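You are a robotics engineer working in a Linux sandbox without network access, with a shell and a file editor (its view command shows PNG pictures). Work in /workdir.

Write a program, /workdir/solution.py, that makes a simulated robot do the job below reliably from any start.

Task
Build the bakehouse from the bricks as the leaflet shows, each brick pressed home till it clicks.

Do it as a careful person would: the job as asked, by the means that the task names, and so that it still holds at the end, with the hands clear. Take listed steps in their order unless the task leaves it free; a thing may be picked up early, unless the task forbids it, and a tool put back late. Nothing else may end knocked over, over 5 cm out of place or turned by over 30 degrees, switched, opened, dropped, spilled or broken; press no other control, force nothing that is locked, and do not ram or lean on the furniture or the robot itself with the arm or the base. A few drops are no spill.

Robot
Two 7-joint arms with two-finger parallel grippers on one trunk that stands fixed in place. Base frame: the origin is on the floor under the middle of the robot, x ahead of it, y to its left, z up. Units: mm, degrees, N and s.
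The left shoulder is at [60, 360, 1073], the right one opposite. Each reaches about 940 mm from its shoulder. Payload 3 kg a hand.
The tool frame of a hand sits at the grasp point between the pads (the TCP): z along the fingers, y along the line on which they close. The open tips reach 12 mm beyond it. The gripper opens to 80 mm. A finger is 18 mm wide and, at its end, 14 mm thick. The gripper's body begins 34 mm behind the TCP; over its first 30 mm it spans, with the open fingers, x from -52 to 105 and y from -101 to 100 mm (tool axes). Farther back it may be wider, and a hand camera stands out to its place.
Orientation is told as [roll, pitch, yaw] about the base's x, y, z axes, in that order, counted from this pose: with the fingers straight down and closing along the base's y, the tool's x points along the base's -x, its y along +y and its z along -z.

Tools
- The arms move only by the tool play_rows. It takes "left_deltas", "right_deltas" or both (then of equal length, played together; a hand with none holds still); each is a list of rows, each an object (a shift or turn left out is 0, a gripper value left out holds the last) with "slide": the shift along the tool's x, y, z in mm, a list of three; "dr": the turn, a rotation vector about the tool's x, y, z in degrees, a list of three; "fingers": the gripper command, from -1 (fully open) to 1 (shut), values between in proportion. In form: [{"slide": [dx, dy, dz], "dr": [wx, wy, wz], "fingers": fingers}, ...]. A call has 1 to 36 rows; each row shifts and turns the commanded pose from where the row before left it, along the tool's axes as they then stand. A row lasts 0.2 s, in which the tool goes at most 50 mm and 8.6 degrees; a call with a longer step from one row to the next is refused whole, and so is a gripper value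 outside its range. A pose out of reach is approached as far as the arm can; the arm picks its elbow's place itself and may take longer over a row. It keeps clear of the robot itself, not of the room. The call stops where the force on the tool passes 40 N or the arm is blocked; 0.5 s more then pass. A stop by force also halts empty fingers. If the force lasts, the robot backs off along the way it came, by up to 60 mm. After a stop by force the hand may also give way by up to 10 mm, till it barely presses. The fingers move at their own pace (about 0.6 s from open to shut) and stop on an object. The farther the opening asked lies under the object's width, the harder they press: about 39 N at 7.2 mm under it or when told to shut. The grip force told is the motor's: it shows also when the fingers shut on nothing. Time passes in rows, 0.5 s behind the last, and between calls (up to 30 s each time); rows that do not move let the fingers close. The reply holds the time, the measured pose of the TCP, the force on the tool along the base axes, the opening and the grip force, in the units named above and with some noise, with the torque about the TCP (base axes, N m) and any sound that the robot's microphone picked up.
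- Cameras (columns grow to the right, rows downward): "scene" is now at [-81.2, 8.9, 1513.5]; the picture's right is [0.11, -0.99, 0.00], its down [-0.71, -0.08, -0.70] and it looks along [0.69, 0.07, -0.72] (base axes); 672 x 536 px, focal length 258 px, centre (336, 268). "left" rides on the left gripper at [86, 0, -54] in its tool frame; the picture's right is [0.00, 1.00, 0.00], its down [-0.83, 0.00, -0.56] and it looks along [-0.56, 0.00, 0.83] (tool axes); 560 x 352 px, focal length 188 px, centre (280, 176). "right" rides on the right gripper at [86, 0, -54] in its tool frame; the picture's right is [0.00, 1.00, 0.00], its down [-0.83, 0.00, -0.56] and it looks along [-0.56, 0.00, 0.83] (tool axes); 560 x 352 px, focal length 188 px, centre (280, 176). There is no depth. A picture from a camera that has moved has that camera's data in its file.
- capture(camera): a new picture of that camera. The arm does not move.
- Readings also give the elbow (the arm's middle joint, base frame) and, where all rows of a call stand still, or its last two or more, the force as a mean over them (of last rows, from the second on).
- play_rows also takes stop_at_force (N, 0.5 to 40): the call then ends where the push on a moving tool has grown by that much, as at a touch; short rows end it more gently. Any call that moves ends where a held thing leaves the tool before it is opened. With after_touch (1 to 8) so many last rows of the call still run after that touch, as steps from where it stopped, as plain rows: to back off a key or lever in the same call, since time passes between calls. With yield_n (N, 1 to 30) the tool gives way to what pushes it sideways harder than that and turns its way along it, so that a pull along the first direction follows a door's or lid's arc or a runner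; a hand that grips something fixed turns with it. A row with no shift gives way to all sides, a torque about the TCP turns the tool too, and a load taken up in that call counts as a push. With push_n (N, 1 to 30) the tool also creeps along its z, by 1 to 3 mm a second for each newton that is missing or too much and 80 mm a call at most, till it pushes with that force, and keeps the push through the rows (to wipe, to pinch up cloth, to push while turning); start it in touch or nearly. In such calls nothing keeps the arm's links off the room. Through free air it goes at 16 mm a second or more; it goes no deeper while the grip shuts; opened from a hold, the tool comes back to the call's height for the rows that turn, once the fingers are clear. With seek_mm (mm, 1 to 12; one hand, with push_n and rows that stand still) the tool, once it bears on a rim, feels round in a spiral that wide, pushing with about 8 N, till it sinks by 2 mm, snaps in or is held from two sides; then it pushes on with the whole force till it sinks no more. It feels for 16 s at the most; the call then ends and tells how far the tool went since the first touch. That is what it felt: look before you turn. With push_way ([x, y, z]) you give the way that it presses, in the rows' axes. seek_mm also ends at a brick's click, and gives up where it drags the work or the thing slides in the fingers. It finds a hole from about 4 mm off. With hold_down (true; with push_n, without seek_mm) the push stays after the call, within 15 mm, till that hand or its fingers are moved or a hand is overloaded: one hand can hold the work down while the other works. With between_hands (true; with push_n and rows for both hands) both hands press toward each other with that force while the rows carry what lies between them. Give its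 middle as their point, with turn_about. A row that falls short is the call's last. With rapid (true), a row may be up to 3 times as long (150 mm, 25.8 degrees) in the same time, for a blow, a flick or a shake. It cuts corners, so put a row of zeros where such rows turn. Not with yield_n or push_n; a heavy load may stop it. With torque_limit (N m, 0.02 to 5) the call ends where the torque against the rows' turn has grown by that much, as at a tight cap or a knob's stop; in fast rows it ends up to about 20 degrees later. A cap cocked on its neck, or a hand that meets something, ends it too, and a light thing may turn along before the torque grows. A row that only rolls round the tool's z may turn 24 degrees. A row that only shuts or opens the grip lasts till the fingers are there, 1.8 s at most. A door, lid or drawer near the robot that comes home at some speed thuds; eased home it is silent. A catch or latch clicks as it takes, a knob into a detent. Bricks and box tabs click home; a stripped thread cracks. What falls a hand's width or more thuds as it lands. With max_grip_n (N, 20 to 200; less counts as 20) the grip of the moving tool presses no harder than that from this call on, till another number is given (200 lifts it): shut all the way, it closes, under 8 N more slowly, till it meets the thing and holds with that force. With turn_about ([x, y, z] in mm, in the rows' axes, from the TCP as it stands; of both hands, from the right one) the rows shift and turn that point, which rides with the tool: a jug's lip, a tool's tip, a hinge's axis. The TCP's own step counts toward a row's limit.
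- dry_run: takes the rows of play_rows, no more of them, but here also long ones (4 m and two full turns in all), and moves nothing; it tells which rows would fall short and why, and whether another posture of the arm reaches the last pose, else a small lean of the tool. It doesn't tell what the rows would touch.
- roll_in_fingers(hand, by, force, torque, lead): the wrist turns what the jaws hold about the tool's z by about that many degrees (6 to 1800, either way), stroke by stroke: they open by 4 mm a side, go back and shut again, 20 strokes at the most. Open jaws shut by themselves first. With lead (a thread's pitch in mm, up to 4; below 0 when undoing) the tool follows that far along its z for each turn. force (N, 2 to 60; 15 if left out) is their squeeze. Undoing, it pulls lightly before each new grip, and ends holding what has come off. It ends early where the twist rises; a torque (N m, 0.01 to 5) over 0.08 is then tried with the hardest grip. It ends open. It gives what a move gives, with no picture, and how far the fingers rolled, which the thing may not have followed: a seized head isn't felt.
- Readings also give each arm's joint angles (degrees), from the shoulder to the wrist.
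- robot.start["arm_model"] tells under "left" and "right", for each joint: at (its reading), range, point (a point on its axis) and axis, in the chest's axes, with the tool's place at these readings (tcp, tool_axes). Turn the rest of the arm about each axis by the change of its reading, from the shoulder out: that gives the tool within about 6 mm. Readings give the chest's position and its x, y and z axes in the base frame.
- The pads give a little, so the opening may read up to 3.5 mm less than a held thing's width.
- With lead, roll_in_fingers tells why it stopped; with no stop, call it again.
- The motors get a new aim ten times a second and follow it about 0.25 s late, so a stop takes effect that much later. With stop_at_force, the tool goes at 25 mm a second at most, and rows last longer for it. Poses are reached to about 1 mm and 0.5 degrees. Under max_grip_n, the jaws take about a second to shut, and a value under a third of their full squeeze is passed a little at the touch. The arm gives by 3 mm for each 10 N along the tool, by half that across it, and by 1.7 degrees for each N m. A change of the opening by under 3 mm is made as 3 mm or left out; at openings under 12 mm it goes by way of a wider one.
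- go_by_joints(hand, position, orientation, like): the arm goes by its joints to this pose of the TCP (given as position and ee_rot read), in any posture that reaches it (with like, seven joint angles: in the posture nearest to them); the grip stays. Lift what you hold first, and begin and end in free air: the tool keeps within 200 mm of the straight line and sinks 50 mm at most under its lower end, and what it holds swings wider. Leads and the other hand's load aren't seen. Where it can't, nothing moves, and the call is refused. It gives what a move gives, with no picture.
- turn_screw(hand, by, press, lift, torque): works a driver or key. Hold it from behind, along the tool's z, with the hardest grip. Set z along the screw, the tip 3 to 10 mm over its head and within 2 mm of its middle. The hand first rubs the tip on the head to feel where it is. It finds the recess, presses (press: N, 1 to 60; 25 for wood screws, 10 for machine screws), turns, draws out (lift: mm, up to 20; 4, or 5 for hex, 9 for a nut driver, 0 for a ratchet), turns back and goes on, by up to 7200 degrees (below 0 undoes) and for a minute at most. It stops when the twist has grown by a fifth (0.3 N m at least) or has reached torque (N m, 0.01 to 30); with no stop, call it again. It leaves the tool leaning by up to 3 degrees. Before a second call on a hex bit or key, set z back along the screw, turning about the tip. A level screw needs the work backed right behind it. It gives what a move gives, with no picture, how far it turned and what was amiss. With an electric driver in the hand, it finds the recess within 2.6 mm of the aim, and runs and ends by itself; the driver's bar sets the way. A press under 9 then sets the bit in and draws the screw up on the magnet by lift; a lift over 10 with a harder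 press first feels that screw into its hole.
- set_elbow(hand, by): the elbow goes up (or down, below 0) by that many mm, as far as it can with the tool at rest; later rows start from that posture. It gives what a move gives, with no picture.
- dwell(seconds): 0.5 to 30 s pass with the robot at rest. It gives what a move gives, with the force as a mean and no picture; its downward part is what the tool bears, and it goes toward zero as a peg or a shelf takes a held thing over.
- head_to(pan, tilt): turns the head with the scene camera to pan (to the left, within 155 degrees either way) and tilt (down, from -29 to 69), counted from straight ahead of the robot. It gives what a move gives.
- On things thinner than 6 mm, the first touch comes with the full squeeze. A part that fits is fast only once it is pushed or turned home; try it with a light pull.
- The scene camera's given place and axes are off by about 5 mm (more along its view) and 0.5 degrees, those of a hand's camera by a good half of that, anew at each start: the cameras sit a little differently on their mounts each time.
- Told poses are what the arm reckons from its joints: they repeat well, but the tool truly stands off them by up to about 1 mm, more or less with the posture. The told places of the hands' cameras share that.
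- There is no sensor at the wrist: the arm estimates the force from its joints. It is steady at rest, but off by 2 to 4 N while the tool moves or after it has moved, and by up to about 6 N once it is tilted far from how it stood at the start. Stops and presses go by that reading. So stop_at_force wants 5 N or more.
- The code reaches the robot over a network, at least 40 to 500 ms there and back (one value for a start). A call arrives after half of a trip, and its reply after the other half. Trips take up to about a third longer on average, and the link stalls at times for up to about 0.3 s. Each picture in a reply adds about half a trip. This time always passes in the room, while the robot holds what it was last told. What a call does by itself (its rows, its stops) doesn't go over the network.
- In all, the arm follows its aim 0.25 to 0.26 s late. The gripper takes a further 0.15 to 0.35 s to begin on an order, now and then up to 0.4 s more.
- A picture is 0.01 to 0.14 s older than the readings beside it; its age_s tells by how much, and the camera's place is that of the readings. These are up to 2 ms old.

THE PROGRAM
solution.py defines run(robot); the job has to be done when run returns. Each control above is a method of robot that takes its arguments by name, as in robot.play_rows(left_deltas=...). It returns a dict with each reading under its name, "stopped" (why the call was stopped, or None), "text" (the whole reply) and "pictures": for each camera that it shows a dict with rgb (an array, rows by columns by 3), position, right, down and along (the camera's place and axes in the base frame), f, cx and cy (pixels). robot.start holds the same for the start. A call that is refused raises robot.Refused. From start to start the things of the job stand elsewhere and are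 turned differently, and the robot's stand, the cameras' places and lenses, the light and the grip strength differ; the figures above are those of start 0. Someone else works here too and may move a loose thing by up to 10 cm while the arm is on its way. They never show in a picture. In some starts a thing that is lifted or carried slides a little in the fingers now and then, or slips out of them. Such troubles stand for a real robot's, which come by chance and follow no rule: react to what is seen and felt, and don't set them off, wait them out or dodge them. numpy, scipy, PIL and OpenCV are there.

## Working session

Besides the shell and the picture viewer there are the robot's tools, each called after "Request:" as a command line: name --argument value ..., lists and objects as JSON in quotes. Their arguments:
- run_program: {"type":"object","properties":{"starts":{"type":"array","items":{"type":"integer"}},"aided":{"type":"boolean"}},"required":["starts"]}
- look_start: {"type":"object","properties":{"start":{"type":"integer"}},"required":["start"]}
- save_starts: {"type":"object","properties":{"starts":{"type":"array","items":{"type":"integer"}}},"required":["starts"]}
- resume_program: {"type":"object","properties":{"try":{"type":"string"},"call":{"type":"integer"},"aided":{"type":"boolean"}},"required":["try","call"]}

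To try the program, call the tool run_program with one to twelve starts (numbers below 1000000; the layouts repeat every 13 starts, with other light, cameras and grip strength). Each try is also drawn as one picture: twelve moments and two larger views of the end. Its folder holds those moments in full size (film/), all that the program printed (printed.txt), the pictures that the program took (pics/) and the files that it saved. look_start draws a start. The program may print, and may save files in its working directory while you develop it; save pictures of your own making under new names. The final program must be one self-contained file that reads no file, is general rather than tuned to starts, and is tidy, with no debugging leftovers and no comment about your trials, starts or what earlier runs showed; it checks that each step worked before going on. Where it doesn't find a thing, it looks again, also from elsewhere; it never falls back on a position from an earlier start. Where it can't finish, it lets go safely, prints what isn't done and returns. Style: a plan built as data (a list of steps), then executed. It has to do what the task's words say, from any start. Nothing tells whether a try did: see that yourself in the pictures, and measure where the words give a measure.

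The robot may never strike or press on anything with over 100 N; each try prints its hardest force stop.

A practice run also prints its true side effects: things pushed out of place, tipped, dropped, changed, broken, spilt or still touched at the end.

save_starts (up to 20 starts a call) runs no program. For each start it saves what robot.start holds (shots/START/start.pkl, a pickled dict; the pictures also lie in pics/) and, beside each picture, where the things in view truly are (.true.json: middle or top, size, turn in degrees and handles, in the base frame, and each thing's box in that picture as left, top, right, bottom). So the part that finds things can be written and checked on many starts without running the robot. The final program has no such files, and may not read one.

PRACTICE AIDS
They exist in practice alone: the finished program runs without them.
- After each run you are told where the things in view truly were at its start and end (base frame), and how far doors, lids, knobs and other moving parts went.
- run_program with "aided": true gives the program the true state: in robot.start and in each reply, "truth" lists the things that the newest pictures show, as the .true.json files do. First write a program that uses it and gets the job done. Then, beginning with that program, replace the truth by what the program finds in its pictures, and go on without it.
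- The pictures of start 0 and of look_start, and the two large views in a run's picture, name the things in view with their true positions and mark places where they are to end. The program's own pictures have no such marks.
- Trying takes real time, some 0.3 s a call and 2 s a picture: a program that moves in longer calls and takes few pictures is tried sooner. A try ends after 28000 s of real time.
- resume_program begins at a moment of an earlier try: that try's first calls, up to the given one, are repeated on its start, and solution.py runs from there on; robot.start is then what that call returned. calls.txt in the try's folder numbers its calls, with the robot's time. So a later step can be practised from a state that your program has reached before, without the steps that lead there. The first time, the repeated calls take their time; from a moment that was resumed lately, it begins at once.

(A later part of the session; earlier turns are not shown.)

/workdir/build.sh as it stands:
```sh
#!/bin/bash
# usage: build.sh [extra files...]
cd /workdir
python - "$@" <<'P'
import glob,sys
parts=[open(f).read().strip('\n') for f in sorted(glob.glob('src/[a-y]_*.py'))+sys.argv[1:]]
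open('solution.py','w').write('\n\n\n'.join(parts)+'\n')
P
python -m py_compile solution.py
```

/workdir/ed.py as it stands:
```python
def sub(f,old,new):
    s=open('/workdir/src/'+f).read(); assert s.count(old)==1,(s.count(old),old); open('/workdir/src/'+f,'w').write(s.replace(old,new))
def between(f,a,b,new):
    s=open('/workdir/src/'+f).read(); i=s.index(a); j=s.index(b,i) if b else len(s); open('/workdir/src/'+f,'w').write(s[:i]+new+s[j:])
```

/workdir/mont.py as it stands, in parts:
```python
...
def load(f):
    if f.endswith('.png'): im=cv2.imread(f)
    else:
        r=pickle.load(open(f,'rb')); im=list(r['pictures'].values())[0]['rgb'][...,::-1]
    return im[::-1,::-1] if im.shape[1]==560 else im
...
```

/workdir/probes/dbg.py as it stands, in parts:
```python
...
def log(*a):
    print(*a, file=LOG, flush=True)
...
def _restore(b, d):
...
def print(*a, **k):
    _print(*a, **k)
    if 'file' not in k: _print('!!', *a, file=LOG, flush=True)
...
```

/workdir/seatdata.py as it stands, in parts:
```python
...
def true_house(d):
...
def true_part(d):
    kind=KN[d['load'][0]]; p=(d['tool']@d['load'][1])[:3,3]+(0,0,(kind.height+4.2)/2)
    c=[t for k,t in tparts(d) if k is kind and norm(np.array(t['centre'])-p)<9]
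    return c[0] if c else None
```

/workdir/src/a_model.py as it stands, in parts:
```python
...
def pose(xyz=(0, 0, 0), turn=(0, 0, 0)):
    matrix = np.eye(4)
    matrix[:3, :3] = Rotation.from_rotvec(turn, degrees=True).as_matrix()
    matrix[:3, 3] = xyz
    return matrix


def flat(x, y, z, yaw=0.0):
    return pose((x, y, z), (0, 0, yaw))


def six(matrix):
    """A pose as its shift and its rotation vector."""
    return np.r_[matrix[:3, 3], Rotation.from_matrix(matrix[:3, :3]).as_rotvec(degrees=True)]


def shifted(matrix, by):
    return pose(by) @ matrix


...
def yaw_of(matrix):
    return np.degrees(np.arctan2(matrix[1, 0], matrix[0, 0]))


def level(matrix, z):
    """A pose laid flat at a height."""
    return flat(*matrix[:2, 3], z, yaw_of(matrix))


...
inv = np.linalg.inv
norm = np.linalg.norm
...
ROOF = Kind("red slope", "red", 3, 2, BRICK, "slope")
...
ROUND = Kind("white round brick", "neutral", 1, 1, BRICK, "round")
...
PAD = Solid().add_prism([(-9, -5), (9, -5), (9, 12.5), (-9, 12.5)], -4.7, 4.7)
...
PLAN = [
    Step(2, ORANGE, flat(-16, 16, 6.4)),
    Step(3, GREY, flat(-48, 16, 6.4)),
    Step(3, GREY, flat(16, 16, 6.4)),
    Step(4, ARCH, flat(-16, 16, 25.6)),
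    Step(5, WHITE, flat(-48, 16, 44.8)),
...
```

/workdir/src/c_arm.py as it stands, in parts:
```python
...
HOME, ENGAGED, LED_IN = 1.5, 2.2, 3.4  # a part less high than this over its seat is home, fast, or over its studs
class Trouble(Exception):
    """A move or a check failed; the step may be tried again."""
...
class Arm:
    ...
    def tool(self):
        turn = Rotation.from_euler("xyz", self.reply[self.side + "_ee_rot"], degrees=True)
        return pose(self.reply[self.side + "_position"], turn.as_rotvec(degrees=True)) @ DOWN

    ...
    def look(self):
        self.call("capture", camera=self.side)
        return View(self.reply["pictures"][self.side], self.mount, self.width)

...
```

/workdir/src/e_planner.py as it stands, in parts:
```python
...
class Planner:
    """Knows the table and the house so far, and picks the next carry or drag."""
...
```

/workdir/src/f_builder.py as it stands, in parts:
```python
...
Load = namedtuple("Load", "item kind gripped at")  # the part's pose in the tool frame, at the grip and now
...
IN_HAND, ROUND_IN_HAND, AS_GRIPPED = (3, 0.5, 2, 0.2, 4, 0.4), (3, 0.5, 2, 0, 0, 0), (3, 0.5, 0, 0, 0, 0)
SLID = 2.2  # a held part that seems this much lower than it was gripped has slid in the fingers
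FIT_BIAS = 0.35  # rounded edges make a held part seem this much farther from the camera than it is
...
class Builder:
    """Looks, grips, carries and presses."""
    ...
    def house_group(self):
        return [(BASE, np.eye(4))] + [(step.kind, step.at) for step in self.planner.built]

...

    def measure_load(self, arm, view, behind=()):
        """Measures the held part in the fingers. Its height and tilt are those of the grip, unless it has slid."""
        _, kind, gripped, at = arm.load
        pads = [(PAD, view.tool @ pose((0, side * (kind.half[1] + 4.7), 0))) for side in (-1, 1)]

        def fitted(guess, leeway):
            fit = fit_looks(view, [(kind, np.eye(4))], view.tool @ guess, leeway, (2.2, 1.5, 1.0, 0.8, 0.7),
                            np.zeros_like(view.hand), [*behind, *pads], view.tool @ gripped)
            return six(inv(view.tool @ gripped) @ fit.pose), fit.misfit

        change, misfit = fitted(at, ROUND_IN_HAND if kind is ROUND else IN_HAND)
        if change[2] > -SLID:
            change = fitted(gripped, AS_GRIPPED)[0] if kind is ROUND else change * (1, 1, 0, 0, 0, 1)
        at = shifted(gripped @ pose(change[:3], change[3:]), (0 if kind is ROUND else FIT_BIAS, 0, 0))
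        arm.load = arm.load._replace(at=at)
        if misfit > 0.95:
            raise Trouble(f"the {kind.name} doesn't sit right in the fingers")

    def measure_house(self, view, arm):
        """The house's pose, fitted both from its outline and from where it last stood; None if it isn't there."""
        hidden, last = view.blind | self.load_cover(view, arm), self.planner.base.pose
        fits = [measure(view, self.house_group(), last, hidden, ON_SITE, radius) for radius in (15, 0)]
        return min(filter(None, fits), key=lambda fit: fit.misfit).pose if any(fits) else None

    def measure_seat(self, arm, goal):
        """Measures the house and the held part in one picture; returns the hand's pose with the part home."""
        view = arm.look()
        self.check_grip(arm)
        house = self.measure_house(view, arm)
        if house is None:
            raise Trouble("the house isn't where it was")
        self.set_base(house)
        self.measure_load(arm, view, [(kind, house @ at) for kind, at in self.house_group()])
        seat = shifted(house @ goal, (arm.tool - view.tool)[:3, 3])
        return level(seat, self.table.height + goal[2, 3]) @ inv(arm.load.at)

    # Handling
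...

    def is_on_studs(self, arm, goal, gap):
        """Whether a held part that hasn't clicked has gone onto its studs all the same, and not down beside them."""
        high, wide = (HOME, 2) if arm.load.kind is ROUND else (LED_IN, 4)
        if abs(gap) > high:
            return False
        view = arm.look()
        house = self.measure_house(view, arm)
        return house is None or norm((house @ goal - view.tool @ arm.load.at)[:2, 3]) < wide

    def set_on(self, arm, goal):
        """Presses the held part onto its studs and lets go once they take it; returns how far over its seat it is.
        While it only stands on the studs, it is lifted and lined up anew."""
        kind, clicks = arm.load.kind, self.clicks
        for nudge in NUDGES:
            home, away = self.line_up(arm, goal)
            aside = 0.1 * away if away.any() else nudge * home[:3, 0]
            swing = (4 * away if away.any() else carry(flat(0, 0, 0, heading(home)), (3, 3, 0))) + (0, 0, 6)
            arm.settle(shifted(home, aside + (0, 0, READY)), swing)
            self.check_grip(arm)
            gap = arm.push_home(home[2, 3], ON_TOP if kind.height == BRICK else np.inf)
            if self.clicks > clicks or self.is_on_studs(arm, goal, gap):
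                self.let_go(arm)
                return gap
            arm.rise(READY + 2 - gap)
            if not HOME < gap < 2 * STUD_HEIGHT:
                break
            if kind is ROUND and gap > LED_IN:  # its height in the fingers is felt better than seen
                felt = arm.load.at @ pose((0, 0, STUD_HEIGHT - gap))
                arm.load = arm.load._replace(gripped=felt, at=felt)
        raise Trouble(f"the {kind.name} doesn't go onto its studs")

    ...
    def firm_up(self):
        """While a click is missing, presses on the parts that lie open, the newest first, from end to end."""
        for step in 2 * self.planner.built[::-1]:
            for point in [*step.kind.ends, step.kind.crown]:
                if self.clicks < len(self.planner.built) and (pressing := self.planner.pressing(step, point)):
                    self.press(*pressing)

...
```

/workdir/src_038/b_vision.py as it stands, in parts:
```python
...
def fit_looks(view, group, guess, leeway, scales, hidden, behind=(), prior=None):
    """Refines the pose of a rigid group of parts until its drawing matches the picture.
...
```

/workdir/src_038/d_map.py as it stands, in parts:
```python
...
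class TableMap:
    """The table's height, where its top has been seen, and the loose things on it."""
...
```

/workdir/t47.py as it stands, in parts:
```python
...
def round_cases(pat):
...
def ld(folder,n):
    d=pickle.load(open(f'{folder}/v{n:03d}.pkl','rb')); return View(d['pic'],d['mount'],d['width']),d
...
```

View /workdir/pics/a.png

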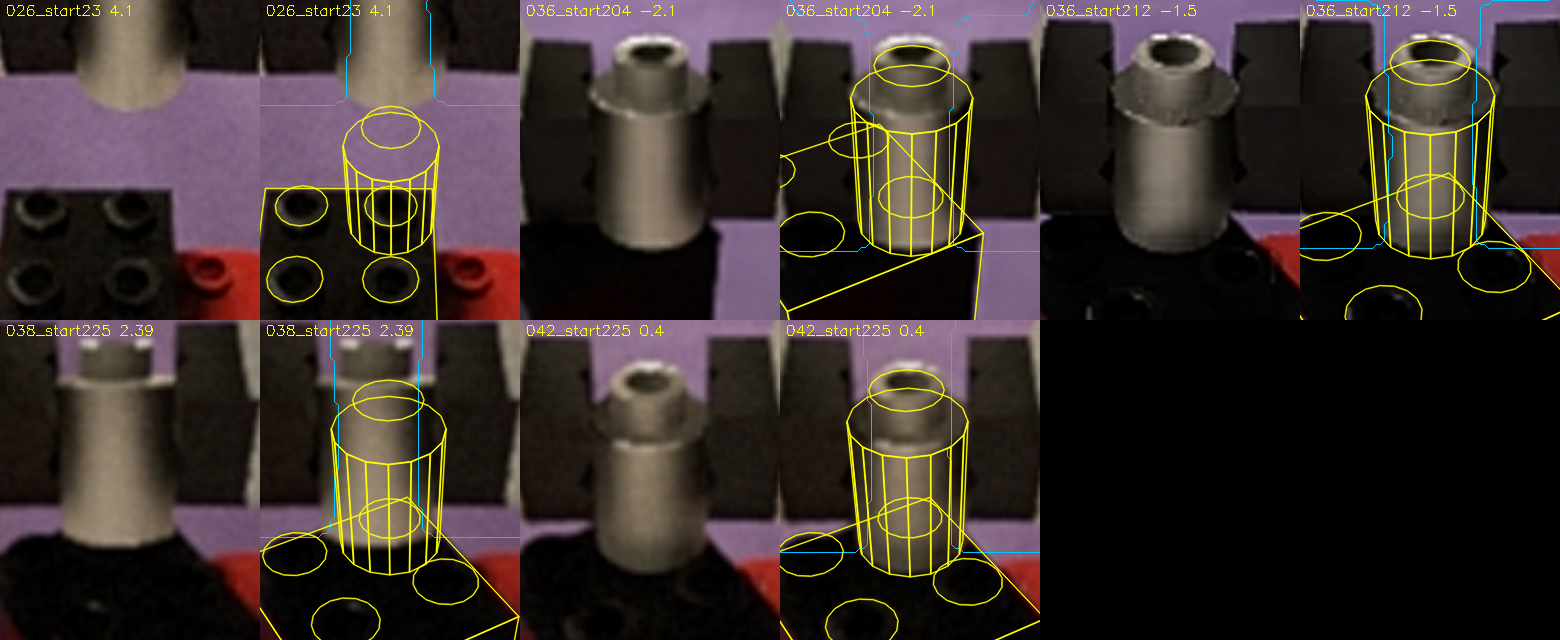

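```bash
cd /workdir; cat > /tmp/e5.py <<'EOF'
from ed import sub, between
between('f_builder.py', "    def measure_load(self, arm, view, behind=()):", "    def measure_house(self, view, arm):",
'''    def fit_load(self, view, kind, guess, leeway, prior, house=None):
        """Fits the held part in front of the pads and the house; returns its change from a prior, and the misfit."""
        behind = [] if house is None else [(other, house @ at) for other, at in self.house_group()]
        behind += [(PAD, view.tool @ pose((0, side * (kind.half[1] + 4.7), 0))) for side in (-1, 1)]
        fit = fit_looks(view, [(kind, np.eye(4))], view.tool @ guess, leeway, (2.2, 1.5, 1.0, 0.8, 0.7),
                        np.zeros_like(view.hand), behind, view.tool @ prior)
        return six(inv(view.tool @ prior) @ fit.pose), fit.misfit

    def measure_load(self, arm, view, house=None, lift=0.0):
        """Measures the held part in the fingers. Its height and tilt are those of the grip, unless it has slid.
        A round brick shows little of its distance, so the lift by which its seat seems too high is allowed for."""
        _, kind, gripped, at = arm.load
        change, misfit = self.fit_load(view, kind, at, ROUND_IN_HAND if kind is ROUND else IN_HAND, gripped, house)
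        if kind is ROUND:
            change[2] -= lift
            seeming = gripped @ pose((0, 0, lift + 0.4 * change[2]))
            if change[2] > -SLID:
                change = self.fit_load(view, kind, seeming, AS_GRIPPED, seeming, house)[0]
        if change[2] > -SLID:
            change *= (1, 1, 0, 0, 0, 1)
        at = shifted(gripped @ pose(change[:3], change[3:]), (0 if kind is ROUND else FIT_BIAS, 0, 0))
        arm.load = arm.load._replace(at=at)
        if misfit > 0.95:
            raise Trouble(f"the {kind.name} doesn't sit right in the fingers")

''')
sub('f_builder.py', '''        self.measure_load(arm, view, [(kind, house @ at) for kind, at in self.house_group()])
        seat = shifted(house @ goal, (arm.tool - view.tool)[:3, 3])
        return level(seat, self.table.height + goal[2, 3]) @ inv(arm.load.at)
''', '''        seat, height = shifted(house @ goal, (arm.tool - view.tool)[:3, 3]), self.table.height + goal[2, 3]
        self.measure_load(arm, view, house, seat[2, 3] - height)
        return level(seat, height) @ inv(arm.load.at)
''')
between('f_builder.py', "    def is_on_studs(self, arm, goal, gap):", "    def set_on(self, arm, goal):",
'''    def is_on_studs(self, arm, goal, gap):
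        """Whether a held part that hasn't clicked has gone onto its studs all the same, and not down beside them.
        A round brick may have tipped in the fingers, so it has to be seen on its seat."""
        if abs(gap) > LED_IN:
            return False
        view = arm.look()
        house = self.measure_house(view, arm)
        if house is None:
            return True
        seat = inv(view.tool) @ house @ goal
        if arm.load.kind is ROUND:
            return norm(self.fit_load(view, ROUND, seat, ROUND_IN_HAND, seat, house)[0]) < 3
        return norm((view.tool @ (seat - arm.load.at))[:2, 3]) < 4

''')
sub('f_builder.py', '''        kind, clicks = arm.load.kind, self.clicks
''', '''        kind, clicks = arm.load.kind, arm.heard["click"]
''')
sub('f_builder.py', '''            if self.clicks > clicks or self.is_on_studs(arm, goal, gap):''', '''            if arm.heard["click"] > clicks or self.is_on_studs(arm, goal, gap):''')
EOF
python /tmp/e5.py; ./build.sh probes/dbg.py; awk 'length > 120' src/*.py; export OMP_NUM_THREADS=1 OPENBLAS_NUM_THREADS=1
cat > t50.py <<'EOF'
# offline check of the new round-brick measurement against the truth, and on the failed pictures
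from seatdata import *
from t47 import round_cases
import types
def measure_new(v,d):
    b=Builder.__new__(Builder); b.table=TableMap(d['table']); b.planner=Planner([],b.table); b.planner.built=PLAN[:d['built']]
    b.planner.base=types.SimpleNamespace(pose=d['base'])
    _,at,gripped=d['load']; arm=types.SimpleNamespace(load=Load(None,ROUND,gripped,at))
    house=b.measure_house(v,arm); seat=house@PLAN[12].at; lift=seat[2,3]-d['table']-108.8
    b.measure_load(arm,v,house,lift)
    return v.tool@arm.load.at,seat,lift,six(inv(gripped)@arm.load.at)
E=[]
for pat in ('runs/026_*/log.txt','runs/031_*/log.txt','runs/038_start22[25]/log.txt','runs/042_*/log.txt','runs/03[46]_start204/log.txt','runs/036_start21[28]/log.txt'):
    for folder,looks,gap,cl in round_cases(pat):
        v,d=ld(folder,looks[-1])
        at,seat,lift,ch=measure_new(v,d)
        X=v.tool[:3,0]*(1,1,0); X/=norm(X)
        s=''
        if d['truth']:
            H=true_house(d); t=true_part(d)
            e=(at-seat)[:3,3]@X-(np.array(t['centre'])-(H@PLAN[12].at)[:3,3])@X; E.append(e); s='err %.2f'%e
        print(folder[5:],d['side'][0],gap,cl,'lift %.2f'%lift,ch[:3],s,flush=True)
print(np.mean(E),np.std(E))
EOF
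python t50.py
```

```text
026_start13 l 0.3 True lift -0.24 [ 0.45 -0.11  0.  ] err 0.89
026_start14 l 3.6 False lift -1.43 [ 1.56  0.04 -0.  ] err -0.29
026_start14 l -0.4 True lift -1.43 [ 1.56  0.04 -0.  ] err -0.29
026_start18 l 2.5 False lift 0.74 [-0.4   0.03 -0.  ] err 0.24
026_start19 l 1.9 True lift -1.43 [ 1.53 -0.16  0.  ] err -0.86
026_start21 l -2.1 True lift -0.02 [ 0.37 -0.02  0.  ] err 0.68
026_start22 r 0.1 True lift 0.44 [-1.1   0.02  0.  ] err -0.23
026_start23 r 4.3 False lift -0.69 [ 1.11 -0.07  0.  ] err 0.18
026_start23 r 4.1 False lift -0.69 [ 1.11 -0.07  0.  ] err 0.18
026_start23 r 4.1 False lift -0.69 [ 1.11 -0.07  0.  ] err 0.18
026_start23 r 4.2 False lift -0.69 [ 1.11 -0.07  0.  ] err 0.18
026_start23 r 4.2 False lift -0.69 [ 1.11 -0.07  0.  ] err 0.18
026_start23 r 4.2 False lift -0.69 [ 1.11 -0.07  0.  ] err 0.18
026_start23 r 4.3 False lift -0.69 [ 1.11 -0.07  0.  ] err 0.18
026_start23 r 4.2 False lift -0.69 [ 1.11 -0.07  0.  ] err 0.18
026_start23 r 4.1 False lift -0.69 [ 1.11 -0.07  0.  ] err 0.18
026_start23 r 4.2 False lift -0.82 [ 1.37 -0.07  0.  ] err -0.03
026_start23 r 4.0 False lift -0.82 [ 1.37 -0.07  0.  ] err -0.03
026_start23 r 4.1 False lift -0.82 [ 1.37 -0.07  0.  ] err -0.03
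026_start23 r 4.2 False lift -0.82 [ 1.37 -0.07  0.  ] err -0.03
026_start23 r 4.2 False lift -0.82 [ 1.37 -0.07  0.  ] err -0.03
026_start23 r 4.2 False lift -0.82 [ 1.37 -0.07  0.  ] err -0.03
026_start23 r 4.1 False lift -0.82 [ 1.37 -0.07  0.  ] err -0.03
026_start23 r 4.3 False lift -0.82 [ 1.37 -0.07  0.  ] err -0.03
026_start23 r 4.2 False lift -0.82 [ 1.37 -0.07  0.  ] err -0.03
026_start23 r 2.9 False lift -0.76 [ 0.68 -0.05 -0.  ] err -0.13
026_start23 r 3.6 False lift -0.59 [ 0.02  0.03 -0.  ] err 0.28
026_start23 r 3.0 False lift -0.59 [ 0.02  0.03 -0.  ] err 0.28
026_start24 l 0.9 True lift -1.37 [ 0.48  0.02 -0.  ] err 0.19
026_start25 l -0.3 True lift -1.11 [ 0.87 -0.14  0.  ] err 0.03
026_start28 l 4.7 False lift -0.35 [-0.74  0.15  0.  ] err 1.24
026_start28 l 4.9 False lift -0.35 [-0.74  0.15  0.  ] err 1.24
026_start28 l 4.7 False lift -0.35 [-0.74  0.15  0.  ] err 1.24
026_start28 l 4.4 False lift -0.35 [-0.74  0.15  0.  ] err 1.24
026_start28 l 3.1 False lift -0.35 [-0.74  0.15  0.  ] err 1.24
026_start30 r 0.8 False lift -0.59 [ 0.42 -0.06  0.  ] err -0.76
026_start33 l -0.2 True lift -0.84 [0.73 0.32 0.  ] err -0.30
031_start100 r -0.6 True lift 1.28 [-0.33 -0.03  0.  ] err 0.52
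031_start101 r 0.2 True lift -0.40 [ 0.85 -0.2  -0.  ] err 0.00
031_start102 l -0.1 True lift -0.82 [1.77 0.39 0.  ] err -0.39
031_start103 l 0.0 True lift -1.90 [ 1.46 -0.01  0.  ] err -0.15
031_start104 l 0.0 True lift 0.03 [1.28 0.22 0.  ] err -0.32
031_start105 l -0.2 True lift -1.01 [ 0.08 -0.03  0.  ] err 0.68
031_start106 l -0.1 True lift -0.81 [ 1.16 -0.27  0.  ] err 0.15
031_start107 l 0.1 True lift 0.03 [ 1.38 -0.04  0.  ] err -0.76
038_start222 l -6.1 False lift 0.14 [-1.6   0.07  0.  ] 
038_start222 l -5.7 False lift 0.15 [-1.77 -0.17  0.  ] 
038_start222 l -5.2 False lift 0.20 [-1.98 -0.06  0.  ] 
038_start222 l 0.2 True lift 0.28 [1.13 0.12 0.  ] 
038_start225 r 3.9 False lift -1.71 [2.46 0.05 0.  ] 
038_start225 r -4.2 False lift -1.92 [2.87 0.   0.  ] 
038_start225 r 2.39 False lift -1.86 [ 3.11 -0.01  0.  ] 
042_start225 r 4.9 False lift -1.60 [1.68 0.18 0.  ] 
042_start225 r 3.9 False lift -1.42 [ 1.29 -0.16  0.  ] 
042_start225 r 0.4 True lift -1.55 [ 1.39  0.03 -0.  ] 
042_start225 r -3.49 True lift -1.33 [-0.98 -0.2  -0.  ] 
034_start204 r 0.0 False lift -0.92 [ 1.22  0.07 -0.  ] 
036_start204 r -2.1 False lift -0.70 [0.97 0.26 0.  ] 
036_start212 r -1.5 True lift -0.40 [ 1.   -0.08  0.  ] 
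036_start218 r -2.22 True lift -1.26 [ 0.84 -0.08  0.  ] 
0.1565077022329305 0.50899685352485
```

```bash
cd /workdir; cat > probes/p6.py <<'EOF'
def run(robot):
    b = Builder(robot)
    _restore(b, pickle.load(open('/workdir/runs/038_start224/s0377.pkl', 'rb')))
    b.planner.built = PLAN[:10]
    b.table.items = [i for i in b.table.items if i.kind is not ROOF]
    for a in b.arms: a.aim = a.tool
    b.planner.base.pose = flat(681.3, -94.5, b.table.height, yaw_of(b.planner.base.pose))
    print('clicks', b.clicks)
    b.firm_up()
    print('clicks', b.clicks)
EOF
./build.sh probes/dbg.py probes/p6.py
```

```text
(no output)
```

Request:
resume_program --try "038_start224" --call 402

```text
start 224: the program ran to its end; ended at 821 s after 8 calls; force stops 0; side effects: none; picture: runs/043_start224/film.png
truly, at the start (base frame, mm): green base plate middle [715.0, 6.0, 745.0], turned -6.0 degrees; orange two-by-two building plate middle [669.0, 259.0, 745.0], turned 178.0 degrees; grey two-by-two brick middle [628.0, -456.0, 752.0], turned -81.0 degrees; grey two-by-two brick middle [730.0, -133.0, 752.0], turned -87.0 degrees; white two-by-six arch brick middle [619.0, 354.0, 752.0], turned -90.0 degrees; white two-by-two brick middle [722.0, -221.0, 752.0], turned -178.0 degrees; white two-by-two brick middle [787.0, 298.0, 752.0], turned 47.0 degrees; brown two-by-eight building plate middle [821.0, 155.0, 745.0], turned 164.0 degrees; red two-by-two brick middle [877.0, -172.0, 752.0], turned -152.0 degrees; red two-by-three sloped brick middle [855.0, -241.0, 752.0], turned 144.0 degrees; red two-by-three sloped brick middle [925.0, -285.0, 752.0], turned -97.0 degrees; black two-by-two brick middle [647.0, -335.0, 752.0], turned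 69.0 degrees; brown two-by-two brick middle [612.0, 202.0, 752.0], turned -44.0 degrees; yellow two-by-two sloped brick middle [934.0, -492.0, 752.0], turned 133.0 degrees; white round brick middle [583.0, -1.0, 752.0], turned 141.0 degrees
truly, at the end (base frame, mm): green base plate middle [681.0, -95.0, 745.0], turned -6.0 degrees; orange two-by-two building plate middle [667.0, -77.0, 752.0], turned 84.0 degrees; grey two-by-two brick middle [699.0, -80.0, 758.0], turned 174.0 degrees; grey two-by-two brick middle [635.0, -74.0, 758.0], turned -96.0 degrees; white two-by-six arch brick middle [667.0, -77.0, 777.0], turned -6.0 degrees; white two-by-two brick middle [635.0, -74.0, 797.0], turned 174.0 degrees; white two-by-two brick middle [699.0, -80.0, 797.0], turned 84.0 degrees; brown two-by-eight building plate middle [667.0, -77.0, 809.0], turned 174.0 degrees; red two-by-two brick middle [667.0, -77.0, 822.0], turned 84.0 degrees; red two-by-three sloped brick middle [627.0, -73.0, 822.0], turned 174.0 degrees; red two-by-three sloped brick middle [707.0, -81.0, 822.0], turned -6.0 degrees; black two-by-two brick middle [647.0, -335.0, 752.0], turned 69.0 degrees; brown two-by-two brick middle [612.0, 202.0, 752.0], turned -44.0 degrees; yellow two-by-two sloped brick middle [796.0, -480.0, 752.0], turned 133.0 degrees; white round brick middle [583.0, -1.0, 752.0], turned 141.0 degrees; brick leaflet middle [1102.0, 31.0, 873.0], turned -95.0 degrees
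clicks 9
clicks 10
```

```bash
cd /workdir; ./build.sh probes/dbg.py; cp -r src src_044; python -m pyflakes solution.py 2>/dev/null | head
```

```text
(no output)
```

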